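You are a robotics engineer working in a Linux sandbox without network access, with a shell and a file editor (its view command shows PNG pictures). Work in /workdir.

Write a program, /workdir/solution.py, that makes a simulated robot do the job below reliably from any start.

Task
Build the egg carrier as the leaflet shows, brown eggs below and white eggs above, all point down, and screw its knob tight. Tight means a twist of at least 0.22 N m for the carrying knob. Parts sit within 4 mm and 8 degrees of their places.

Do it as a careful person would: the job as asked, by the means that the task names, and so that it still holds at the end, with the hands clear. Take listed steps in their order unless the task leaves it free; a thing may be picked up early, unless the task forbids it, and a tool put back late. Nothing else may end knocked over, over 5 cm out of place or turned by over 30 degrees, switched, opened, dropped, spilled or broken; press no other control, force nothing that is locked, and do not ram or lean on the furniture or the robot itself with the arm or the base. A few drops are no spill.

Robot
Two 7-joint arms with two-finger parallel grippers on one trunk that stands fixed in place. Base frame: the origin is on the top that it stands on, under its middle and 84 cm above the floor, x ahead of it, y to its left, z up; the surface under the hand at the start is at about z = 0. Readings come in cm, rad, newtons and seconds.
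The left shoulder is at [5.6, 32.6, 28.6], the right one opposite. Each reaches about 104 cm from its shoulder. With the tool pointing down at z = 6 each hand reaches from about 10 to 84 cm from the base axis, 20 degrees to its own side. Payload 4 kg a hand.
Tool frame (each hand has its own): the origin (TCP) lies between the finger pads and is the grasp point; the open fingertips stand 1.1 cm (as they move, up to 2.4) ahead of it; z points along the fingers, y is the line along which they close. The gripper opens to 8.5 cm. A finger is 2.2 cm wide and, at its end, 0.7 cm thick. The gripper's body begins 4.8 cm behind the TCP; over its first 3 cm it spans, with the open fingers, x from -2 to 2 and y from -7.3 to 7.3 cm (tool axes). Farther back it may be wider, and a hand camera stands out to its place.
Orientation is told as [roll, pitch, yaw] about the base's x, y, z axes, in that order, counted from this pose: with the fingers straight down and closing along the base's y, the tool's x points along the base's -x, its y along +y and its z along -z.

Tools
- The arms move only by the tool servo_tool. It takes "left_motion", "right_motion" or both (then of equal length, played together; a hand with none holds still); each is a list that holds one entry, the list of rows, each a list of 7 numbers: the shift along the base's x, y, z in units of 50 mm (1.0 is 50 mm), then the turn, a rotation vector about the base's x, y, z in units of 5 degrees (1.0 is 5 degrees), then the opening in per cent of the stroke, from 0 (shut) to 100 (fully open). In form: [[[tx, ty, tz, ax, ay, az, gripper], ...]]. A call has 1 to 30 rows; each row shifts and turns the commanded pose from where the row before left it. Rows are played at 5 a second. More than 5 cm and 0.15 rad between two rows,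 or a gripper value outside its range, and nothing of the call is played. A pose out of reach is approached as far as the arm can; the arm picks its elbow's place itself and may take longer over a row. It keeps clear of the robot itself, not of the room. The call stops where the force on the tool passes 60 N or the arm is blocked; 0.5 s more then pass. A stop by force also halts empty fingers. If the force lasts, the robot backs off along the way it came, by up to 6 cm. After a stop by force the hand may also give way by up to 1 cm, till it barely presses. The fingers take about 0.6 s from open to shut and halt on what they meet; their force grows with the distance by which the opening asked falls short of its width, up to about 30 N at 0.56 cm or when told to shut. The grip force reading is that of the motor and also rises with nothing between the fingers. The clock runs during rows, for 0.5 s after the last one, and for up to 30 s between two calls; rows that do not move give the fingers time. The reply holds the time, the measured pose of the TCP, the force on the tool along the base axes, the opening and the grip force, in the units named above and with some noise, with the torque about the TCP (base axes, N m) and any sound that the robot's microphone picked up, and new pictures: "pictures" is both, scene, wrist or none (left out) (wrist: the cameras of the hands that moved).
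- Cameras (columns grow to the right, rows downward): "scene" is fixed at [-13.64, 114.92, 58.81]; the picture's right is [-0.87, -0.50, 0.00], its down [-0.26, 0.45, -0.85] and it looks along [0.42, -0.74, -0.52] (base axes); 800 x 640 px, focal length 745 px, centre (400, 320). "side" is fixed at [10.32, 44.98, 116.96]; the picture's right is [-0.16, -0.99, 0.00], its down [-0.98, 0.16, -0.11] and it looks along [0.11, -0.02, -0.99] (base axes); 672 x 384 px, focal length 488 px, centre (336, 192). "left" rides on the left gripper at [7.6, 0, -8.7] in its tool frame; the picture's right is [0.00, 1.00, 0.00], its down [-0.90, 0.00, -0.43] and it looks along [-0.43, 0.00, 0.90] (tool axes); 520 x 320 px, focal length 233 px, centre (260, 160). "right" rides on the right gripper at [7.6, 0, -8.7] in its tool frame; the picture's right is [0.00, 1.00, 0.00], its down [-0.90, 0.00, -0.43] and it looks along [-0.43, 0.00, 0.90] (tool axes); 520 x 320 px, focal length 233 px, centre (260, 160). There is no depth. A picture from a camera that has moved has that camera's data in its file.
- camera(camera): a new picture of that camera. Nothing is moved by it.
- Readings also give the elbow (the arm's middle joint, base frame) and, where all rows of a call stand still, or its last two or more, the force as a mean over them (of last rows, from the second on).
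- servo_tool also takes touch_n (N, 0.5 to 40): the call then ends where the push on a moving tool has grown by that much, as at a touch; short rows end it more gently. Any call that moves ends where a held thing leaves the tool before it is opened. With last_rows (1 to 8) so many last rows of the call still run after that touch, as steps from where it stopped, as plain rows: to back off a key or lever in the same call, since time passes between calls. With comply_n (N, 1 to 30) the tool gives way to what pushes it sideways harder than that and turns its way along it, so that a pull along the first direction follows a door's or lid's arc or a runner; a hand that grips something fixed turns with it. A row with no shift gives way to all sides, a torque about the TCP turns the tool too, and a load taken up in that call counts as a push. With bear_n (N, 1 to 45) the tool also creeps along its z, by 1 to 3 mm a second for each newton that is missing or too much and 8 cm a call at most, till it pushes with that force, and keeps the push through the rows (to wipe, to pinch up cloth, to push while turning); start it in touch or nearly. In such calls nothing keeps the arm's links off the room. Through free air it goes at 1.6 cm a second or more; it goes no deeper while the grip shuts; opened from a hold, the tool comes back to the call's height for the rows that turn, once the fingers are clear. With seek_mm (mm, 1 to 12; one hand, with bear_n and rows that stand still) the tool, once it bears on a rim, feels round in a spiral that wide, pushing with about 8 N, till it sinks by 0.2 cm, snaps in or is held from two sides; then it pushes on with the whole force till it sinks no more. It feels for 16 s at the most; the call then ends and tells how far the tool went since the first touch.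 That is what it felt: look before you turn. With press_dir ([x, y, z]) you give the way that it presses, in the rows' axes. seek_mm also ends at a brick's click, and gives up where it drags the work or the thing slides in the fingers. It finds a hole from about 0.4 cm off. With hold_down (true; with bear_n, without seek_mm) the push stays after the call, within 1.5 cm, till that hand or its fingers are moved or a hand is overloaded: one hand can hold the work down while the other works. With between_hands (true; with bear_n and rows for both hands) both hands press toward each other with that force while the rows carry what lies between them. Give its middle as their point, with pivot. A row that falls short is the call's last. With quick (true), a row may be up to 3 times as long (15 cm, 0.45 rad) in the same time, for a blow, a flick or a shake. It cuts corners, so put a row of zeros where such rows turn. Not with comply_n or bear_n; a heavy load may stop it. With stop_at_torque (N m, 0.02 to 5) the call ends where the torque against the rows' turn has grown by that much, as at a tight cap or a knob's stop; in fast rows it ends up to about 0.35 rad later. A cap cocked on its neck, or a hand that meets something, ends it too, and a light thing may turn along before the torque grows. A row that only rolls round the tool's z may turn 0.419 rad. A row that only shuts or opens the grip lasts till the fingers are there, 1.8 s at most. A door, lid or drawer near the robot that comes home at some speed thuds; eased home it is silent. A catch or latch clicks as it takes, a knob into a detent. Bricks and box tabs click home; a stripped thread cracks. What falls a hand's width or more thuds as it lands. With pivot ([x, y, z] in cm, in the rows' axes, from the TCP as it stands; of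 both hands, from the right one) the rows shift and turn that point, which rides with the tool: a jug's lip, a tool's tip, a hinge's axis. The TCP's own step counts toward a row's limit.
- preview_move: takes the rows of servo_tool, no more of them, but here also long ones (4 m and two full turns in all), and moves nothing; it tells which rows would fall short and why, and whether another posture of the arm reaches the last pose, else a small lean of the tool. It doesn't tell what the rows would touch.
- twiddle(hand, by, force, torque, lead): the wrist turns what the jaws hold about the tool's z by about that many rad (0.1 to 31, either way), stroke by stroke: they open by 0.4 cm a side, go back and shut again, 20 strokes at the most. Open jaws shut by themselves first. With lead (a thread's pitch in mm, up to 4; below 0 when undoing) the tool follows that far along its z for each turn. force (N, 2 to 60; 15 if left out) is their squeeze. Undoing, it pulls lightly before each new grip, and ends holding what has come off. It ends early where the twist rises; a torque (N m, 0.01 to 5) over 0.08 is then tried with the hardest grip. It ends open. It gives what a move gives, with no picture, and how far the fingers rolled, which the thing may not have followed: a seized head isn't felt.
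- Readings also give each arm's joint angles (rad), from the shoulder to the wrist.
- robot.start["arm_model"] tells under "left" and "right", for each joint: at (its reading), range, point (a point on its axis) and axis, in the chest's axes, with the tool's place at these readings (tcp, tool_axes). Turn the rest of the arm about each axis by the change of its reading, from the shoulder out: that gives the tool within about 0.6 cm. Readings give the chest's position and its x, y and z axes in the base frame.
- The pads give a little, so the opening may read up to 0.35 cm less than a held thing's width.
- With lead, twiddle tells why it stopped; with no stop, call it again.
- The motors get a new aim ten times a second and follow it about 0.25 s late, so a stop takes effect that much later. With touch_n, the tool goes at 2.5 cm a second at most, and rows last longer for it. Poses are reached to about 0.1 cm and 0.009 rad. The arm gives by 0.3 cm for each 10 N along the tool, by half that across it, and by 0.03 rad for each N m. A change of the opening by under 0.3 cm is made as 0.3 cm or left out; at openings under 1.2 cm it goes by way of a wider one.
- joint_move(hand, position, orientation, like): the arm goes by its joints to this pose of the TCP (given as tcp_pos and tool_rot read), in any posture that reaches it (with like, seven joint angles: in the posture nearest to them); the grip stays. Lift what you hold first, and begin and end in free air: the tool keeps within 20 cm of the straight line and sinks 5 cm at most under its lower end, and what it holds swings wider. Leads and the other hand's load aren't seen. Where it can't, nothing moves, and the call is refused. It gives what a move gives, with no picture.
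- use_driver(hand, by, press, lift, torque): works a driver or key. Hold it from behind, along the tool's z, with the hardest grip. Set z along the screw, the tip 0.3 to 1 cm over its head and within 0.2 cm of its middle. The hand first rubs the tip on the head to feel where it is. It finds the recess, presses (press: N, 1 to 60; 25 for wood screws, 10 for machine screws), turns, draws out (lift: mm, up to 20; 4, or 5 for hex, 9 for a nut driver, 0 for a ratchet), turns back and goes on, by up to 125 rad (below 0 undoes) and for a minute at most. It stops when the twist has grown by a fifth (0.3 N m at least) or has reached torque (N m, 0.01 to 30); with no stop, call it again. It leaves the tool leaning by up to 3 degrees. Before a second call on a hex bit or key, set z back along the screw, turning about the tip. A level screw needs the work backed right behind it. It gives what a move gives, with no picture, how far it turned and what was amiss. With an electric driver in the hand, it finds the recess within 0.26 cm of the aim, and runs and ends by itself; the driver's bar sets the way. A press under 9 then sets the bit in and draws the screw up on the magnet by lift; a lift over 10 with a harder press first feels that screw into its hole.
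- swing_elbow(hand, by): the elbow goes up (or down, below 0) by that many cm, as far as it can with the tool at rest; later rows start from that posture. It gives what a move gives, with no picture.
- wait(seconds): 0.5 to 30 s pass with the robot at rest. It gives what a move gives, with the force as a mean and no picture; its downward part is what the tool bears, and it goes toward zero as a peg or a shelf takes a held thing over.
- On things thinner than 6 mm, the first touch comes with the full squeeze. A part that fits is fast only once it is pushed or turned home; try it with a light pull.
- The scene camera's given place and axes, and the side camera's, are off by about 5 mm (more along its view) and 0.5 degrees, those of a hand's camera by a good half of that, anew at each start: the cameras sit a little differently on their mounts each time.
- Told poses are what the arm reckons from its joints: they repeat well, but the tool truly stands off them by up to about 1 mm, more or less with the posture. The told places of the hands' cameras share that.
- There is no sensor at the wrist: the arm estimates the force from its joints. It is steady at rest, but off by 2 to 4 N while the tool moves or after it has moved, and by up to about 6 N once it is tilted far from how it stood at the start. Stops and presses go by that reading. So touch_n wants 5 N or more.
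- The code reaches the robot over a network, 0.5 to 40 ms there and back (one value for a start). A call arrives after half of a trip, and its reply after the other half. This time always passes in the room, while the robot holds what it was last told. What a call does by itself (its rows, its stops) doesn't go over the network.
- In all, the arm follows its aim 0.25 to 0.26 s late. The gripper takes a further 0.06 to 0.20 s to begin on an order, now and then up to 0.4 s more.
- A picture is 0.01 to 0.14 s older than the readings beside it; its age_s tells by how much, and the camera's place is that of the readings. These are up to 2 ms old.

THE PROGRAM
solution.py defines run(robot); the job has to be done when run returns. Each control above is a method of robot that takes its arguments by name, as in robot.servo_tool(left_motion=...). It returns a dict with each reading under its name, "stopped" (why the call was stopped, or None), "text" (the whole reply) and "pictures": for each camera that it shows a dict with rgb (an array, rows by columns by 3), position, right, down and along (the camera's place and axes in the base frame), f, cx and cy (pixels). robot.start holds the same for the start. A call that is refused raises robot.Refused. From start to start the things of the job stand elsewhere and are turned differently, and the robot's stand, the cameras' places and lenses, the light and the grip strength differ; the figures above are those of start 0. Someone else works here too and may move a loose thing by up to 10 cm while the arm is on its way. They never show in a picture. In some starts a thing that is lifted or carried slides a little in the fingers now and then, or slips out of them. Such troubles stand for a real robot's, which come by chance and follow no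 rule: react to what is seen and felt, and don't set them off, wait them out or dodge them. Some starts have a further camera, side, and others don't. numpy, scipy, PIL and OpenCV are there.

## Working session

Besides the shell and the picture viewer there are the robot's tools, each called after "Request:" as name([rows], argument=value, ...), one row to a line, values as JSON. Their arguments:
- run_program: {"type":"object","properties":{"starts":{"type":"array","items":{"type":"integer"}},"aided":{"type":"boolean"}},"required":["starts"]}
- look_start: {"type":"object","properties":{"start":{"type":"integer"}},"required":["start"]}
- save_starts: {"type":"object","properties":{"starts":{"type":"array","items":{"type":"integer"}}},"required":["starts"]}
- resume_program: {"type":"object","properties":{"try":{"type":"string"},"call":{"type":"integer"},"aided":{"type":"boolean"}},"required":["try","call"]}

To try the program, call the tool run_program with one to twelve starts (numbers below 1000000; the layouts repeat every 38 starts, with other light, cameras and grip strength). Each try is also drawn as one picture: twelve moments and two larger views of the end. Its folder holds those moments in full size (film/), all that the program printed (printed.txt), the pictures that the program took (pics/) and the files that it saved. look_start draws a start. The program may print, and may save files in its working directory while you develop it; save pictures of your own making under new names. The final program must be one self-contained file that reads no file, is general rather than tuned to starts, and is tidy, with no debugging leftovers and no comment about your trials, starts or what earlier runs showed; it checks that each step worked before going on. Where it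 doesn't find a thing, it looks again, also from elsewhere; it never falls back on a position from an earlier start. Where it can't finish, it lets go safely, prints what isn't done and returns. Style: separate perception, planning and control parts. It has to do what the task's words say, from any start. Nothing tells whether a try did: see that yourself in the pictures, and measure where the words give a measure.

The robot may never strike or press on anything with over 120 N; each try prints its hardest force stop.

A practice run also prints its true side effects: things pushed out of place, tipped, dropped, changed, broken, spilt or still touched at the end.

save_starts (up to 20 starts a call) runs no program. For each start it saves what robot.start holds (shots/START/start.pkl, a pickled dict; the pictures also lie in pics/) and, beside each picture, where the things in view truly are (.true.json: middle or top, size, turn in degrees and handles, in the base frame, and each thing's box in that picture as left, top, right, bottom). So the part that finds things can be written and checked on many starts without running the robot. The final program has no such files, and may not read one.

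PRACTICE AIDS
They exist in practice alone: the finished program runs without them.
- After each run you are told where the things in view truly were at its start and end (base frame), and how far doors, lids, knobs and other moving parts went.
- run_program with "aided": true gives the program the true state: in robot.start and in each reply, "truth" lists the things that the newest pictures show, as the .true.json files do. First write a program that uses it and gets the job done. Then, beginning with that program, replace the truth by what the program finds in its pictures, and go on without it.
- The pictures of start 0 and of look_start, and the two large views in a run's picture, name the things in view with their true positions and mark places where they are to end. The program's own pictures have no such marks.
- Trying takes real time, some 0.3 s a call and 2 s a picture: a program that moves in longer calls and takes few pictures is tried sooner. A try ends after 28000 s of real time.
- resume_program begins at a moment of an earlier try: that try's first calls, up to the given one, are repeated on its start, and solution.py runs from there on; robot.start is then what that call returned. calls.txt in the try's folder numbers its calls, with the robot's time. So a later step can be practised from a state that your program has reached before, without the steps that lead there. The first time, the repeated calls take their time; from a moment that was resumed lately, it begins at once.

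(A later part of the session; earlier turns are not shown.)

View /workdir/view/a.png

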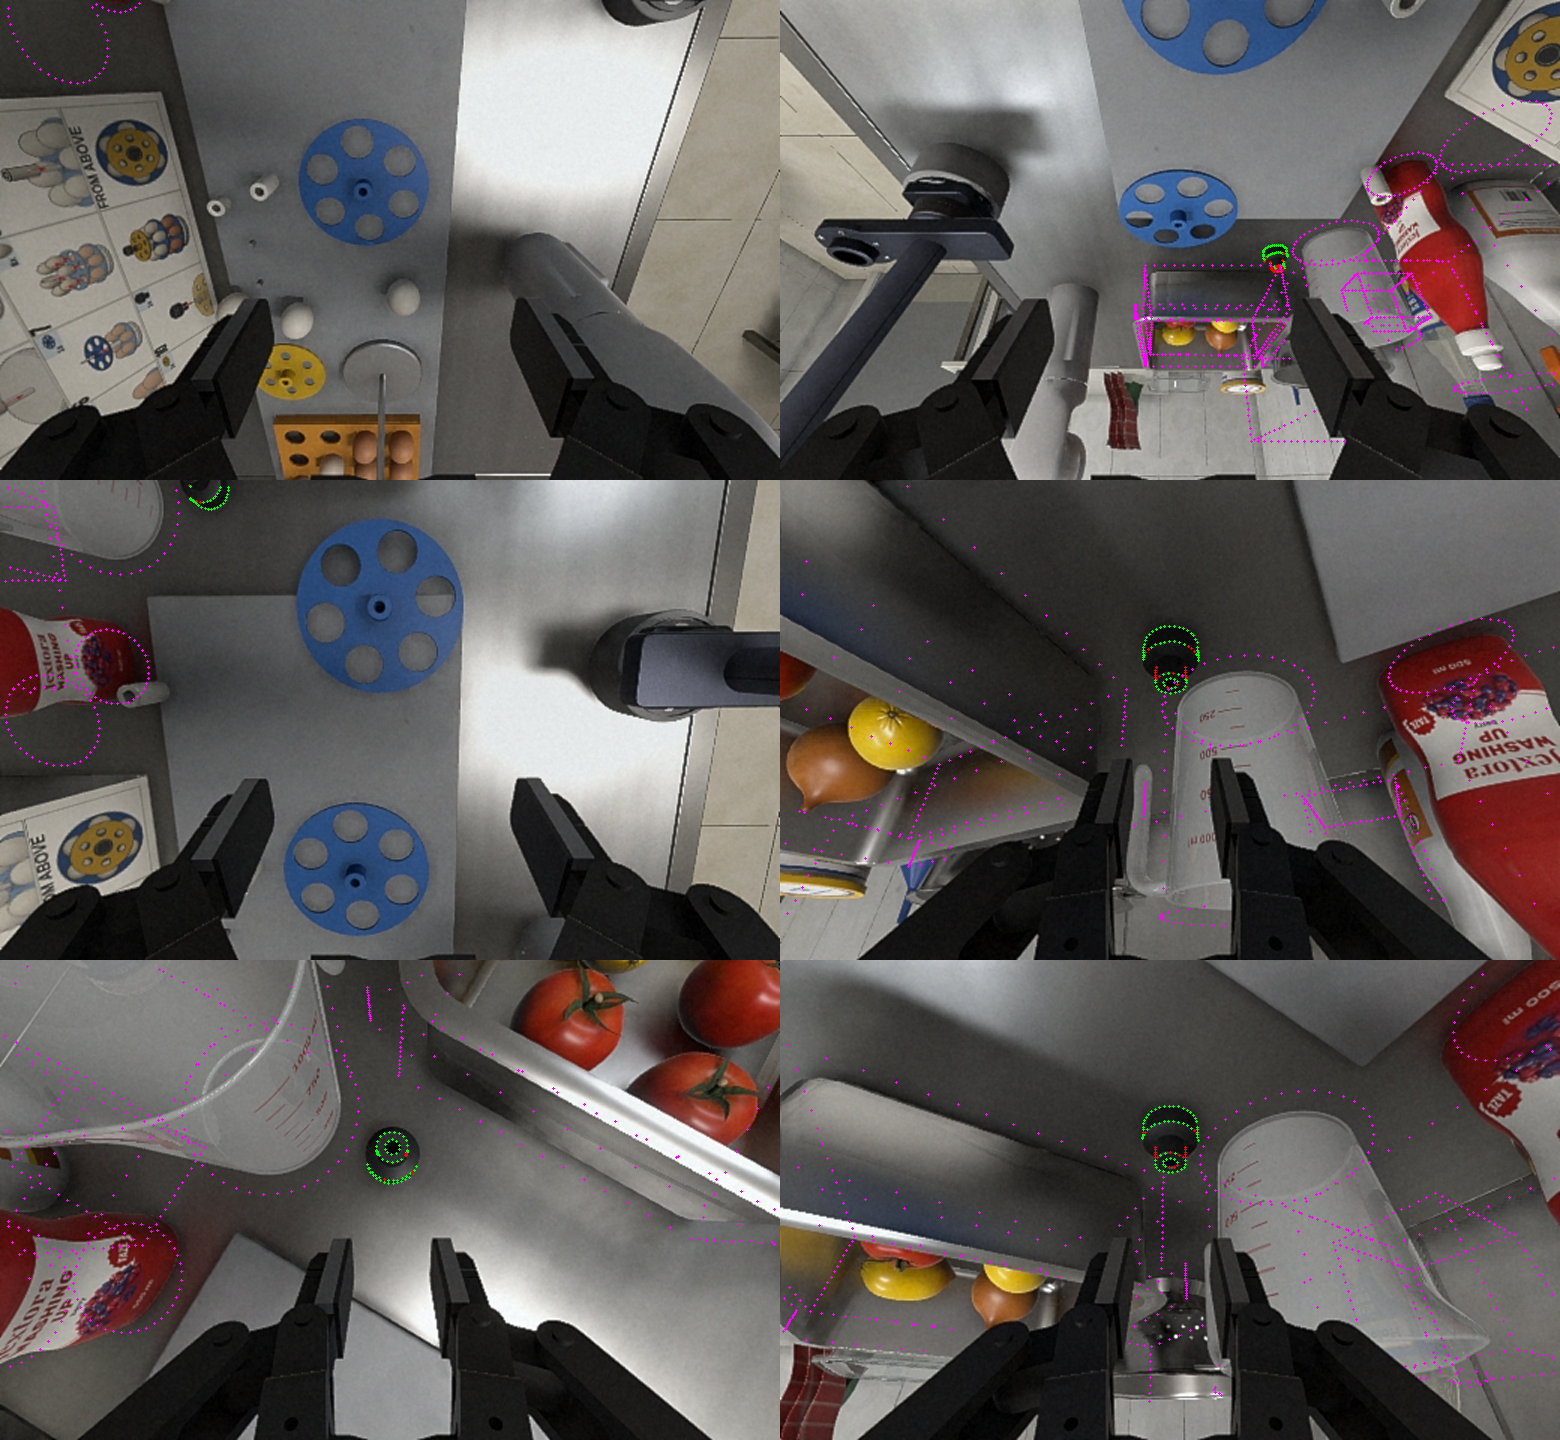

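```bash
cd /workdir && cat src/c_robot.py src/e1_space.py
```

```text
# =============================================================================
# Models: the robot
# =============================================================================

FULL_OPENING = 8.53
CAMERA_AT = np.array([7.6, 0.0, -8.7])
CAMERA_AXES = np.stack([Y, unit([-0.90, 0.0, -0.43]), unit([-0.43, 0.0, 0.90])], 1)     # right, down, along


def finger_advance(opening):
    """How much farther ahead the fingers stand at this opening than when fully open."""
    return np.sqrt(5.75 ** 2 - (3.7 - (FULL_OPENING - opening) / 2) ** 2) - 4.4


def finger_tip(opening):
    return 1.1 + finger_advance(opening)


def finger_pads(opening):
    """Points on the two finger ends, in the tool frame."""
    tip, inner = finger_tip(opening), opening / 2
    return np.array([(x, side * y, tip - back, 0.0) for side in (-1, 1) for y in (inner, inner + 0.75)
                     for x in (-1.1, 0.0, 1.1) for back in (0.0, 0.9, 1.9, 3.0)])


def hand_balls(opening):
    """Balls (x, y, z, radius) that cover the hand behind its finger ends, in the tool frame."""
    advance, half = finger_advance(opening), opening / 2
    knuckle = np.array([half + 2.45, advance - 4.0])
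    crank = np.array([6.2 - 0.21 * (FULL_OPENING - opening) / 2, -8.7 + 0.55 * (FULL_OPENING - opening) / 2])
    joint, pivot = np.array([half + 0.8, advance - 3.3]), np.array([1.3, -7.7])
    links = [(np.array([half + 0.7, advance - 1.6]), 0.6, 0.6), (joint, 1.3, 0.7)]
    links += [(joint + (pivot - joint) * t, 1.35, 0.65) for t in (0.25, 0.5, 0.75, 1.0)]
    links += [((joint + knuckle) / 2, 0.6, 0.8)]
    links += [(knuckle + (crank - knuckle) * t, 0.6, 0.85) for t in (0.0, 0.33, 0.67, 1.0)]
    balls = [(x * wide, side * y, z, r) for (y, z), wide, r in links for side in (-1, 1) for x in (-1, 1)]
    balls += [(0, y, -8.2, 1.9) for y in (-2.3, 0, 2.3)] + [(0, y, -6.5, 1.75) for y in (-1.0, 1.0)]
    balls += [(x, y, -11.0, 1.2) for x, y, _ in circle(2.7, n=10)]
    balls += [(0, 0, z, 4.0) for z in (-14.0, -16.5, -19.0, -22.0)] + [(0, 0, -26.0, 5.0)]
    balls += [(-4.95, y, z, 0.75) for y in (-0.8, 0.0, 0.8) for z in (-8.95, -10.5, -12.1)]      # plug
    balls += [(-3.8, 0, -9.3, 1.1), (5.2, 0, -11.3, 1.0), (8.2, 0, -9.9, 2.1)]                   # camera
    balls += [(5.6, y, -15.0, 1.9) for y in (-3.2, -1.1, 1.1, 3.2)]
    return np.array(balls, float)


def hand_body(opening):
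    return np.vstack([finger_pads(opening), hand_balls(opening)])


def hand_in_sight(opening):
    """Small balls that fill what a hand's camera sees of the hand."""
    tip, links = finger_tip(opening), hand_balls(opening)[:44]
    fingers = [(x, side * (opening / 2 + out), tip - back, 0.42) for side in (-1, 1)
               for x in np.linspace(-0.75, 0.75, 5) for back in np.arange(0.35, 3.8, 0.35)
               for out in (0.4, 0.5 + 0.25 * back)]
    return np.vstack([fingers, links, links[-16:] * (1, 1.1, 1, 1) + (0.4, 0, -0.6, 0)])


HAND_ROUGH = np.array([(0, 0, -1.0, 3.5), (0, 4.0, -5.5, 3.2), (0, -4.0, -5.5, 3.2), (0, 0, -11.0, 4.0),
                       (7.0, 0, -10.5, 3.0), (0, 0, -17.0, 4.5)])


def carried(balls, p, R):
    """Balls given in the tool frame, for the tool poses p, R: centres (n, m, 3)."""
    return p[:, None] + balls[:, :3] @ np.swapaxes(R, 1, 2)


class Chain:
    """Kinematics of one arm, for many postures at once."""

    LINK_BALLS = [(1, 3, 0.3, 5.8), (1, 3, 0.5, 5.6), (1, 3, 0.7, 5.8), (1, 3, 0.86, 6.0), (1, 3, 1.0, 6.8),
                  (3, 5, 0.22, 6.0), (3, 5, 0.42, 5.0), (3, 5, 0.62, 4.8), (3, 5, 0.82, 5.2), (3, 5, 1.0, 5.7)]

    def __init__(self, model, chest):
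        R, shift, points, axes = np.eye(3), np.zeros(3), [], []
        for point, axis, at in zip(np.array(model["point"]), model["axis"], model["at"]):
            points.append(R @ point + shift)
            axes.append(R @ axis)
            back = turn(-at * unit(axis))
            shift, R = shift + R @ (point - back @ point), R @ back
        points.append(R @ model["tcp"] + shift)
        self.base = points[0] + chest
        self.links = np.diff(points, axis=0)
        self.signs = np.sign(np.sum(axes, axis=1))
        self.low, self.high = np.array(model["range"]).T
        rise = self.links[:, 2]
        self.shoulder = self.base + rise[0] * UP
        self.upper, self.fore, self.hand = rise[1:3].sum(), rise[3:5].sum(), rise[5:7].sum()

    def frames(self, q):
        """Tool position, tool orientation, and a point and the direction of each joint's axis."""
        q = np.atleast_2d(q) * self.signs
        cos, sin = np.cos(q)[..., None], np.sin(q)[..., None]
        x, y, z, p = (np.tile(v, (len(q), 1)) for v in (X, Y, UP, self.base))
        points, axes = [], []
        for i, link in enumerate(self.links):
            c, s = cos[:, i], sin[:, i]
            points.append(p)
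            axes.append((y if i % 2 else z) * self.signs[i])
            if i % 2:
                z, x = c * z + s * x, c * x - s * z
            else:
                x, y = c * x + s * y, c * y - s * x
            p = p + x * link[0] + y * link[1] + z * link[2]
        return p, np.stack([-x, -y, z], 2), np.stack(points, 1), np.stack(axes, 1)

    def link_balls(self, points):
        centres = [points[:, a] + (points[:, b] - points[:, a]) * t for a, b, t, _ in self.LINK_BALLS]
        return np.stack(centres, 1), np.array([ball[3] for ball in self.LINK_BALLS])

    def track(self, q, p, R, steps=2):
        """Least joint motion from q to the poses p, R, as the servo does it; also the miss."""
        for step in range(steps + 1):
            now, axes_now, points, axes = self.frames(q)
            error = np.hstack([(p - now) / 100, 0.5 * np.cross(axes_now, R, axis=-2).sum(-1)])
            if step == steps:
                return q, length(error * [100, 100, 100, 30, 30, 30])
            J = np.concatenate([np.cross(axes, now[:, None] - points) / 100, axes], 2)
            gram = np.swapaxes(J, 1, 2) @ J + 1e-5 * np.eye(6)
            q = q + np.clip((J @ np.linalg.solve(gram, error[..., None]))[..., 0], -0.4, 0.4)

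    def slack(self, q):
        """How far the nearest joint is from its end, in rad."""
        return np.minimum(q - self.low, self.high - q).min(-1)

    def postures(self, p, R, swivels=(-70, -45, -20, 0, 20, 45, 70), slack=0.04):
        """All postures with the elbow at these swivel angles (0 is up) that reach the poses.
        Returns the index of the pose and the joint angles of each."""
        reach = p - self.hand * R[:, :, 2] - self.shoulder
        span = length(reach)
        index = np.repeat(np.flatnonzero((span > 23) & (span < self.upper + self.fore - 1.0)), len(swivels))
        swivel = np.radians(np.resize(swivels, len(index)))[:, None]
        span, along = span[index, None], unit(reach[index])
        aside = unit(np.cross(along, UP))
        out = np.cos(swivel) * np.cross(aside, along) + np.sin(swivel) * aside
        cos = (self.upper ** 2 + span ** 2 - self.fore ** 2) / (2 * self.upper * span)
        upper = cos * along + np.sqrt(1 - cos ** 2) * out
        fore = unit(span * along - self.upper * upper)
        hinge = unit(np.cross(upper, fore))
        first = np.stack([np.cross(hinge, upper), hinge, upper], 2)
        second = np.stack([np.cross(hinge, fore), hinge, fore], 1) @ (R[index] * [-1, -1, 1])
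        bend = np.radians(angle(upper, fore))[:, None]
        q = np.vstack([np.hstack([a, bend, b]) for a in self._euler(first) for b in self._euler(second)])
        q, index = (q * self.signs + np.pi) % (2 * np.pi) - np.pi, np.tile(index, 4)
        near = self.slack(q) > -0.05
        q, index = q[near], index[near]
        if len(q):
            q, miss = self.track(q, p[index], R[index], steps=3)
            good = (miss < 0.03) & (self.slack(q) > slack)
            q, index = q[good], index[good]
        return index, q

    @staticmethod
    def _euler(R):
        angles = np.stack([np.arctan2(R[:, 1, 2], R[:, 0, 2]), np.arccos(np.clip(R[:, 2, 2], -1, 1)),
                           np.arctan2(R[:, 2, 1], -R[:, 2, 0])], 1)
        return angles, angles * [1, -1, 1] + [np.pi, 0, np.pi]


CAMERA_MAST = [bar((-2, 0, 0), (-2, 0, 13), 6.0, 0.8), box((-13.5, -3.5, 10), (8.5, 6.5, 16), 0.8),
               bar((-1.5, 0, 13), (-22, 0, 100), 2.5, 1.5)]


def column(chain):
    """An arm's pedestal and shoulder."""
    x, y, z = chain.shoulder
    return [bar((x, y, 0), (x, y, z - 7), 4.8, 0.3), box((x - 6.5, y - 3, 0), (x, y + 3, 10), 0.3),
            Solid("egg", chain.shoulder - UP, (6.8, 6.8, 8.0), berth=0.3)]


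def arm_solids(chain, q):
    """An arm at rest, as an obstacle for the other one."""
    p, R, points, _ = (a[0] for a in chain.frames(q))
    overhang = 6 * unit(points[3] - points[1]), 5 * unit(points[5] - points[3])
    return column(chain) + [bar(points[1], points[3] + overhang[0], 6.5, 1.5),
                            bar(points[3], points[5] + overhang[1], 6.0, 1.5),
                            bar(points[5], p - 12 * R[:, 2], 5.0, 1.5),
                            Solid("box", p + R @ (3, 0, -7), (7.0, 7.3, 9.5), R, 1.5)]
# =============================================================================
# Planning: room to move
# =============================================================================

JOINT_COST = np.array([1.0, 1.0, 0.8, 0.8, 0.4, 0.5, 0.25])
JOINT_SWEEP = np.array([60.0, 70.0, 50.0, 55.0, 30.0, 32.0, 10.0])   # cm of motion per rad, at most
MOST_LEAN = 88.0        # on its ways the tool never points upward


def joint_distance(a, b):
    return length((a - b) * JOINT_COST)


def joint_line(a, b):
    """Postures on the straight way from one to another, a few cm apart."""
    return np.linspace(a, b, 3 + int(np.abs(b - a) @ JOINT_SWEEP / 3.5 + np.abs(b - a).sum() / 0.3))


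class Space:
    """The room that one arm has among a set of solids.  Gaps to the robot's own body count for less,
    by the factor shyness."""

    def __init__(self, chain, solids, shyness=1.0):
        self.chain, self.shyness = chain, shyness
        self.room = Obstacles(solids)
        self.own = Obstacles(column(chain) + CAMERA_MAST)

    def _own_gap(self, centres, radii, limit=3.0):
        return self.own.clearance(centres, radii, limit * self.shyness) / self.shyness

    def hand_gap(self, p, R, balls, limit=3.0):
        """Clearance of the balls that ride with the tool, at each of the poses."""
        centres = carried(balls, p, R)
        return np.minimum(self.room.clearance(centres, balls[:, 3], limit), self._own_gap(centres, balls[:, 3], limit))

    def arm_gap(self, q):
        """Clearance of the links from the room, and of the arm from itself, in each posture."""
        p, R, points, _ = self.chain.frames(q)
        centres, radii = self.chain.link_balls(points)
        hand = carried(HAND_ROUGH, p, R)
        upper = length(hand[:, :, None] - centres[:, None, :5]) - HAND_ROUGH[:, 3:] - radii[:5]
        return np.min([self.room.clearance(centres, radii), self._own_gap(centres[:, 7:], radii[7:]),
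                       upper.min((1, 2)) / self.shyness, (MOST_LEAN - angle(R[:, :, 2], -UP)) / 3], 0)

    def gap(self, q, balls):
        p, R, _, _ = self.chain.frames(q)
        return np.minimum(self.hand_gap(p, R, balls), self.arm_gap(q))

    def gaps_along(self, a, b, balls):
        return self.gap(joint_line(a, b), balls)

    def follow(self, q, poses):
        """Plays tool poses from the postures q as the servo would.  Returns the last postures
        and, for each, the least room for the links and the least slack of the joints."""
        gap, slack = self.arm_gap(q), self.chain.slack(q)
        for p, R in poses:
            q, miss = self.chain.track(q, p, R)
            gap = np.minimum(gap, self.arm_gap(q))
            slack = np.minimum(slack, np.where(miss < 0.05, self.chain.slack(q), -1.0))
        return q, gap, slack


class Router:
    """Finds a way between two postures that is made of a few straight joint motions."""

    def __init__(self, space, balls, start, goal, margin):
        self.space, self.balls, self.margin = space, balls, margin
        self.ends = np.array([start, goal])
        self.end_gaps = space.gap(self.ends, balls) - 0.15
        self.rng = np.random.default_rng(0)

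    def way(self, tries):
        """The postures to go through after the start, or None.  Grows a tree from each end."""
        start, goal = self.ends
        if self._advance(start, goal) is goal:
            return [goal]
        trees = [[(start,)], [(goal,)]]
        for n, aim in enumerate(self._aims(tries)):
            side = n % 2
            reached = self._grow(trees[side], aim, 1.2)
            met = reached and self._grow(trees[1 - side], reached[-1], np.inf)
            if met and met[-1] is reached[-1]:
                way = list(reached + met[-2::-1])
                return self._straighten(way[::-1] if side else way)[1:]
        return None

    def _free(self, q):
        eased = self.end_gaps + 0.12 * (np.abs(q[:, None] - self.ends) @ JOINT_SWEEP)
        return self.space.gap(q, self.balls) >= np.minimum(eased.min(1), self.margin)

    def _advance(self, a, b):
        """How far the arm gets from a toward b: b itself, a posture on the way, or None."""
        q = joint_line(a, b)
        for first in range(1, len(q), 24):
            free = self._free(q[first:first + 24])
            if not free.all():
                last = int(0.8 * (first + np.argmin(free) - 1))
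                return q[last] if last > 1 else None
        return b

    def _grow(self, tree, aim, stride):
        far = joint_distance(np.array([branch[-1] for branch in tree]), aim)
        branch = tree[np.argmin(far)]
        if far.min() > stride:
            aim = branch[-1] + (aim - branch[-1]) * stride / far.min()
        end = self._advance(branch[-1], aim)
        if end is not None:
            tree.append(branch + (end,))
            return tree[-1]
        return None

    def _aims(self, n):
        """Postures to grow toward: the ends with the hand drawn back, then ones round the direct way."""
        chain, rng, (start, goal) = self.space.chain, self.rng, self.ends
        q = np.tile(self.ends, (n // 2, 1))
        p, R, _, _ = chain.frames(q)
        back = rng.uniform((-26, -12, -4), (3, 12, 18), (n, 3)) * rng.uniform(0.25, 1, (n, 1))
        drawn = chain.track(q + rng.normal(0, 0.15, (n, 7)), p + back, turn(rng.normal(0, 0.12, (n, 3))) @ R, steps=4)[0]
        between = start + (goal - start) * rng.uniform(-0.1, 1.1, (n, 1))
        between += rng.normal(0, 1, (n, 7)) * np.minimum(0.25 + 0.006 * np.arange(n), 1.3)[:, None]
        aims = np.where((rng.random(n) < 0.3 + 0.9 ** np.arange(n))[:, None], drawn, between)
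        return np.clip(aims, chain.low + 0.1, chain.high - 0.1)

    def _straighten(self, way):
        def passable(*stops):
            return all(self._advance(a, b) is b for a, b in zip(stops, stops[1:]))

        for share in (0.6, 0.5, 0.3, 0.0):
            i = 0
            while i < len(way) - 2:
                far = next((j for j in range(len(way) - 1, i + 1, -1) if passable(way[i], way[j])), i + 1)
                way, i = way[:i + 1] + way[far:], i + 1
            for i in range(1, len(way) - 1 if share else 0):
                before, after = way[i - 1], way[i + 1]
                split = joint_distance(before, way[i]) / (joint_distance(before, way[i]) + joint_distance(way[i], after))
                pull = share * (before + split * (after - before) - way[i])
                for joints in (np.ones(7), np.arange(7) == 6, np.arange(7) >= 4, np.arange(7) % 2 == 0):
                    if passable(before, way[i] + pull * joints, after):
                        way[i] = way[i] + pull * joints
                        break
        return way


def route(space, balls, start, goal):
    """A way with a wide berth if there is one, else with a narrow one."""
    if space.gap(goal[None], balls)[0] < -0.3:
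        return None
    for margin, tries in ((2.2, 120), (0.8, 400), (0.3, 600)):
        way = Router(space, balls, start, goal, margin).way(tries)
        if way is not None:
            return way
    return None


def awkwardness(chain, q):
    """A cost for postures near a joint's end or with the upper arm or forearm wound far round."""
    wound = np.maximum(np.abs(q[:, 2]) - 1.5, 0) + np.maximum(np.abs(q[:, 4]) - 1.7, 0)
    return 1.5 * wound + 6 * np.maximum(0.3 - chain.slack(q), 0)


def good_postures(space, now, p, R, costs, balls, count=4):
    """The cheapest free postures that reach one of the poses, counting the way there."""
    free = np.flatnonzero(space.hand_gap(p, R, balls) > 2.0)
    index, q = space.chain.postures(p[free], R[free], slack=0.12)
    if not len(q):
        return []
    gap = space.arm_gap(q)
    cost = costs[free][index] + joint_distance(q, now) + awkwardness(space.chain, q) + (3 - gap)
    chosen = []
    for posture in q[gap > 1.5][np.argsort(cost[gap > 1.5])]:
        if len(chosen) < count and all(joint_distance(posture, other) > 0.5 for other in chosen):
            chosen.append(posture)
    return chosen


def plan_rest(space, now, balls):
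    """Postures in which an arm stands aside, out to its own side."""
    ahead, aside, height, heading = grid((8, 16), (14, 22), (6, 10, 16), np.arange(0, 360, 30))
    shoulder = space.chain.shoulder
    p = shoulder + np.stack([ahead, np.sign(shoulder[1]) * aside, height], 1)
    return good_postures(space, now, p, tool_axes(heading, 0 * heading), -aside / 4, balls)


def plan_look(space, now, balls, room, targets, distance, steepest, earlier):
    """Postures in which the hand camera shows the targets, from other sides than the earlier views
    and, if it can be, looking down no more steeply than given, in degrees."""
    heading, tilt, far = grid(np.arange(0, 360, 30), (-45, -30, -15, 0, 15, 30, 45), (0.85, 1.0, 1.25))
    R = tool_axes(heading, tilt)
    eyes = targets.mean(0) - distance * far[:, None] * (R @ CAMERA_AXES @ unit([0, -0.15, 1]))
    sight = targets - eyes[:, None]
    x, y, z = np.moveaxis(sight @ R @ CAMERA_AXES, -1, 0)
    worth = np.where((np.abs(x) < z) & (y > -0.58 * z) & (y < np.where(np.abs(x) < 0.2 * z, 0.45, 0.1) * z), 1.0, 0.0)
    slope = 90 - angle(sight, -UP)
    worth *= np.minimum(1.25 * distance / length(sight), 1) * np.clip(np.minimum(slope / 36, 1 + (steepest - slope) / 45), 0, 1)
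    novelty = np.full(worth.shape, 1.3)
    for view in earlier:
        apart = angle(sight, targets - view.eye) / 50 + angle(R @ Y, view.axes[:, 0])[:, None] / 450
        novelty = np.where(view.sees(targets, room), np.minimum(novelty, np.minimum(apart, 1)), novelty)
    for eye, row in zip(eyes, worth):
        row[row > 0] *= ~room.hide(targets[row > 0], eye)
    gain = (worth * novelty).mean(1)
    useful = gain > 0.05
    return good_postures(space, now, (eyes - R @ CAMERA_AT)[useful], R[useful], -9 * gain[useful], balls)
```

```bash
cd /workdir && cat src/e2_grasp.py
```

```text
# =============================================================================
# Planning: grasps
# =============================================================================

RISE = 7.0              # the hand comes straight down from this far over a grasp
OVER_POST = 1.5         # and a part that goes on the post from this far over its top
STEEPEST = 70.0         # the most that the tool leans from the vertical, in degrees


@dataclass
class Grips:
    """Ways to hold a part, in the part's frame: tool orientations R (t, 3, 3) and, for each of them,
    tool positions p (t, n, 3) with their costs (t, n).  The fingers then stand the width apart."""
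    R: np.ndarray
    p: np.ndarray
    cost: np.ndarray
    width: float

    @staticmethod
    def of(held, width):
        """The one grip by which a part, given in the tool frame, is held."""
        return Grips(held.R.T[None], -(held.p @ held.R)[None, None], np.zeros((1, 1)), width)

    def only(self, allowed):
        return replace(self, cost=np.where(allowed, self.cost, np.inf))


@cache
def square_grips(kind):
    """Grips that close squarely across the part's axis; they differ in tilt and in where the pads lie."""
    width, low, high = SHAPES[kind].grip
    holed, span = SHAPES[kind].hole_ring, 90 if kind.endswith("spacer") else 180
    tilt, phase = grid(np.arange(-60, 61, 7.5) if holed else np.arange(-span, span, 7.5), (0, 15, 30, 45) if holed else (0,))
    R = tool_axes(phase, tilt)
    if low == high:
        aside, height = grid((-0.45, -0.2, 0, 0.2, 0.45), (low, low + 0.25))
    else:
        fine = kind == "short spacer"
        aside, height = grid(np.linspace(-0.66, 0.66, 9 if fine else 5), np.arange(high + 0.1, max(low, -0.2), -0.165 if fine else -0.33))
    middle = aside[:, None] * (spin(phase) @ X)[:, None] + height[:, None] * UP
    p = middle - (finger_tip(width) - 0.9) * R[:, None, :, 2]
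    x, _, z = np.moveaxis((np.linspace(low, high, 24)[:, None] * UP - p[:, :, None]) @ R[:, None], -1, 0)
    inside = np.minimum(1.1 - np.abs(x), finger_tip(width) - z)
    hold = 2 * inside.max(-1) if low == high else (high - low) * (inside > 0.05).mean(-1)
    return Grips(R, p, np.where(hold > 0.95, 1.5 / np.maximum(hold, 0.95), np.inf), width)


@cache
def skew_grips(kind, skew):
    """Grips on an egg that close askew to its axis by so many degrees: enough to get it out of a corner."""
    shape, (side, tilt) = SHAPES[kind], grid((-1, 1), np.arange(-180, 180, 10))
    width = 2 * np.hypot(shape.radius * np.cos(np.radians(skew)), shape.half_height * np.sin(np.radians(skew)))
    R = turn(np.radians(skew * side)[:, None] * X) @ tool_axes(0 * tilt, tilt)
    p = 0.15 * UP - (finger_tip(width) - np.array([[1.2], [0.85]])) * R[:, None, :, 2]
    return Grips(R, p, np.tile([1.5, 2.0], (len(R), 1)) + skew / 90, width)


def twins(part, pitch):
    """The orientations in which a part looks the same as in its own, so many degrees apart if it is round."""
    if part.shape.hole_ring:
        return part.R @ spin(np.arange(0, 360, 60))
    level = spin(np.degrees(np.arctan2(part.axis[1], part.axis[0]))) @ turn(np.radians(part.lean) * Y)
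    turns = (level if part.lean > 15 else upright_to(part.axis)) @ spin(np.arange(0, 360, pitch))
    return np.vstack([turns, turns @ upright_to(-UP)]) if part.is_spacer else turns


@dataclass
class Grasp:
    """A tool pose at a part, with the posture from which the hand comes down to it, so far above."""
    p: np.ndarray
    R: np.ndarray
    q: np.ndarray
    rise: float
    width: float
    opening: float

    def following(self, start, end, with_holes=False):
        """This grasp moved along with a part from one pose to another.  A turn about the part's own
        axis counts only where its holes are to be followed."""
        Q = end.R @ start.R.T if with_holes else start.R @ upright_to(end.axis @ start.R) @ start.R.T
        return replace(self, p=end.p + Q @ (self.p - start.p), R=Q @ self.R)

    def near(self, other):
        return length(self.p - other.p) < 0.35 and length(turn_between(self.R, other.R)) < 0.07


def crowding(gap, ample):
    """The cost of a gap that is less than ample."""
    share = gap / ample
    return 0.6 / np.maximum(share, 0.12) - 0.6 + 12 * np.maximum(0.12 - share, 0)


class Reach:
    """What it costs an arm to hold a part in one pose, for each grip and each twin of the pose.  The
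    hand, opened by the play, has to clear the space on its way down and up.  A plan keeps a reserve
    of room, which the grip that the hand really has may use up."""

    def __init__(self, space, now, part, grips, play, rise):
        self.chain, self.width, self.rise = space.chain, grips.width, rise
        self.reserve = 1.0 if grips.cost.size > 1 else 0.0
        self.opening = grips.width + play
        frames = twins(part, 15 if self.reserve else 5)
        self.R = frames @ grips.R[:, None]
        self.p = part.p + np.einsum("sij,tnj->tnsi", frames, grips.p)
        lean = angle(self.R[..., 2], -UP)
        steepness = (lean / 70) ** 2 + np.maximum(lean - 55, 0) / 10
        self.costs = grips.cost[..., None] + np.where(lean < STEEPEST + 10 * (1 - self.reserve), steepness, np.inf)[:, None]
        self.q = np.zeros((*lean.shape, 7))
        self._rate_hand(space)
        self._rate_arm(space, now)

    def _rate_hand(self, space):
        pads = finger_pads(self.opening) + (0, 0, finger_tip(self.width) - finger_tip(self.opening), 0)
        body = hand_balls(self.opening)
        for balls, least, ample, lifts in ((pads, 0.1, 0.6, (0, 0.45, 1.3, 2.6)), (body[:44], 0.12, 1.0, (0, 1.5, 4)),
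                                           (body[44:], 0.45, 2.0, (0, 3.5, self.rise))):
            gap, least = np.full(self.costs.shape, ample), least - 0.25 * (1 - self.reserve)
            for lift in lifts:
                t, n, s = index = np.nonzero(np.isfinite(self.costs) & (gap > least))
                gap[index] = np.minimum(gap[index], space.hand_gap(self.p[index] + lift * UP, self.R[t, s], balls, ample))
            self.costs += np.where(gap > least, crowding(gap, ample), np.inf)

    def _rate_arm(self, space, now):
        t, s = np.nonzero(np.isfinite(self.costs).any(1))
        p, R = self.p[t, self.costs[t, :, s].argmin(1), s], self.R[t, s]
        index, q = self.chain.postures(p + self.rise * UP, R, swivels=(-95, -75, -50, -25, 0, 25, 50, 75, 95), slack=0.06)
        best = np.full(self.q.shape[:2], np.inf)
        if len(q):
            _, gap, slack = space.follow(q, [(p[index] + share * self.rise * UP, R[index]) for share in (0.5, 0.0)])
            possible = (gap > 0.1 + 0.4 * self.reserve) & (slack > 0.04 + 0.05 * self.reserve)
            cost = (0.3 * joint_distance(q, now) + 0.5 * awkwardness(self.chain, q) + crowding(gap, 3.0)
                    + 8 * np.maximum(0.25 - slack, 0) + np.where(possible, 0, np.inf))
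            order = np.argsort(-cost)
            best[t[index[order]], s[index[order]]] = cost[order]
            self.q[t[index[order]], s[index[order]]] = q[order]
        self.costs += best[:, None]

    @property
    def cost(self):
        """The cost of each grip."""
        return self.costs.min(2)

    def grasps(self, extra=0.0, count=4):
        """The cheapest grasps, each with another orientation; extra is a further cost for each grip."""
        costs = self.costs + np.asarray(extra)[..., None]
        for t, s in np.transpose(np.unravel_index(np.argsort(costs.min(1), axis=None)[:count], self.q.shape[:2])):
            n = np.argmin(costs[t, :, s])
            if np.isfinite(costs[t, n, s]):
                p, R = self.p[t, n, s], self.R[t, s]
                (q,), _ = self.chain.track(self.q[t, s][None], p + self.rise * UP, R)
                yield Grasp(p, R, q, self.rise, self.width, self.opening)


class Planner:
    """Plans how an arm, now in a given posture, gets a part to a goal: at once, or by way of
    stages where it sets the part down to take it anew.  fixtures are the solids beyond the world's."""

    GOOD_ENOUGH, STAGE_COST = 7.5, 2.0

    def __init__(self, world, chain, now, fixtures, part):
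        self.world, self.chain, self.now, self.part = world, chain, now, part
        self.solids = world.solids([part]) + fixtures

    def reach(self, pose, grips, placing):
        space = Space(self.chain, self.solids + ([] if placing else pose.solids()))
        play = (0.55 if placing else 0.9) if pose.is_egg else (0.8 if placing else 1.3)
        bottom = pose.p[2] - pose.drop()
        rise = max(RISE, LOW_LAYER + 1 - bottom)
        if self.world.on_post(pose):
            rise = max(self.world.post_top + OVER_POST - bottom, 0 if placing else 4.5)
        return Reach(space, self.now, pose, grips, play, rise)

    def in_place(self):
        """The grasps by which the part can be held where it is."""
        return list(self.reach(self.part, square_grips(self.part.kind), False).grasps())

    def from_above(self):
        """The grasps that have the tool in line with the part's axis."""
        grips = square_grips(self.part.kind)
        in_line = (angle(grips.R[:, :, 2], -UP) < 1)[:, None] & (length(grips.p[..., :2]) < 0.01)
        return list(self.reach(self.part, grips.only(in_line), False).grasps())

    def refuge(self, grips):
        """The stage on which the part, held like that, is best set down; None if there is none."""
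        costs = [(self.reach(stage, grips, True).cost.min() + stage.lean / 30, stage) for stage in self.stages()]
        cost, stage = min(costs, key=lambda pair: pair[0])
        return stage if np.isfinite(cost) else None

    def transfer(self, goal):
        """The grasps to try on the part, and the pose to which it then goes; no grasps if there is no way."""
        grips = square_grips(goal.kind)
        final = self.reach(goal, grips, True).cost
        start = self.reach(self.part, grips.only(np.isfinite(final)), False)
        options = [((start.cost + final).min(), start, final, goal)]
        if options[0][0] > self.GOOD_ENOUGH and np.isfinite(final).any():
            stages = self.stages()
            costs = np.array([self.reach(stage, grips, False).cost for stage in stages])
            onward = (costs + final).min((1, 2)) + self.STAGE_COST
            onward = np.minimum(onward, ((costs[:, None] + costs).min((2, 3)) + onward).min(1) + self.STAGE_COST)
            for skew in range(0, 91 if goal.is_egg else 1, 15):
                held = skew_grips(goal.kind, skew) if skew else grips
                start = self.reach(self.part, held, False)
                for stage, cost, rest in sorted(zip(stages, costs, onward), key=lambda stop: stop[2]):
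                    if start.cost.min() + rest + 1.5 < min(option[0] for option in options) and not self._is_at(stage):
                        cost = self.reach(stage, held.only(np.isfinite(start.cost)), True).cost if skew else cost
                        options.append(((start.cost + cost).min() + rest, start, cost, stage))
        log('  options', np.array(sorted(o[0] for o in options)[:4]))  # DEV
        total, start, extra, target = min(options, key=lambda option: option[0])
        return list(start.grasps(extra)) if np.isfinite(total) else [], target

    def _is_at(self, pose):
        apart = angle(pose.axis, self.part.axis)
        return length(pose.p - self.part.p) < 3 and (apart < 25 or (pose.is_spacer and apart > 155))

    def free_spots(self):
        """A few free spots on the mat, well apart; the best is the freest that is within easy reach."""
        world = self.world
        spots = world.spots(1.5)
        spots = spots[world.floor(spots) == MAT_TOP]
        edge = np.min(world.kitchen.mat.half[:2] - np.abs(spots - world.kitchen.mat.p)[:, :2], 1)
        things = Obstacles([solid for solid in self.solids if solid.p[2] + solid.half[2] > MAT_TOP + 0.1])
        free = np.minimum(things.clearance(spots[:, None] + UP, np.zeros(1), 16.0), edge + 1) - self.part.shape.radius
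        far, under_shelf = length((spots - self.chain.base)[:, :2]), np.maximum((spots - world.kitchen.origin)[:, 0] - 5, 0)
        merit = np.minimum(free, 5) - 0.1 * np.abs(far - 42) - 0.15 * under_shelf - 0.02 * length(spots - world.stand.p)
        chosen = []
        for k in np.argsort(-merit):
            if len(chosen) < 3 and (not chosen or free[k] > 2.5) and all(length(spots[k] - spot) > 14 for spot in chosen):
                chosen.append(spots[k])
        return chosen

    def stages(self):
        """Poses in which the part can be set down: on the mat, or in the tray."""
        world, part, kind = self.world, self.part, self.part.kind
        turns = [] if part.is_egg else [part.R if part.lean < 3 else np.eye(3)]
        if part.is_egg or part.lean > 15 and not part.shape.hole_ring:
            leans = [90] if not part.is_egg else [EGG_LYING] + [part.lean] * int(EGG_LYING + 10 < part.lean < 125)
            turns += [spin(heading) @ turn(np.radians(lean) * Y) for lean in leans
                      for heading in range(0, 180 if part.is_spacer else 360, 60)]
        poses = [Part(kind, spot + Part(kind, spot, R).drop() * UP, R) for spot in self.free_spots() for R in turns]
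        if part.is_egg:
            seats = world.tray.holes() + EGG_SEAT * UP
            others = np.array([other.p for other in world.parts() if other is not part and other is not world.tray])
            apart = np.sort(length(seats[:, None] - others), 1)
            order = np.argsort(-np.minimum(apart[:, :3], 9).sum(1))
            poses += [Part(kind, seats[k]) for k in order if apart[k, 0] > 4.5][:4]
        return poses

    def hole_order(self, plate):
        """The plate's holes in opposite pairs, which keep it level; those hardest to reach come first,
        while they have no neighbours."""
        eggs = [Part(self.part.kind, hole + EGG_SEAT * UP) for hole in plate.holes()]
        bare, costs = self.solids, []
        for egg in eggs:
            self.solids = bare + [solid for other in eggs if other is not egg for solid in other.solids()]
            costs.append(self.reach(egg, square_grips(egg.kind), True).cost.min())
        self.solids = bare
        pairs = sorted(range(3), key=lambda k: -max(costs[k], costs[k + 3]))
        return [k for pair in pairs for k in (pair, pair + 3)]
```

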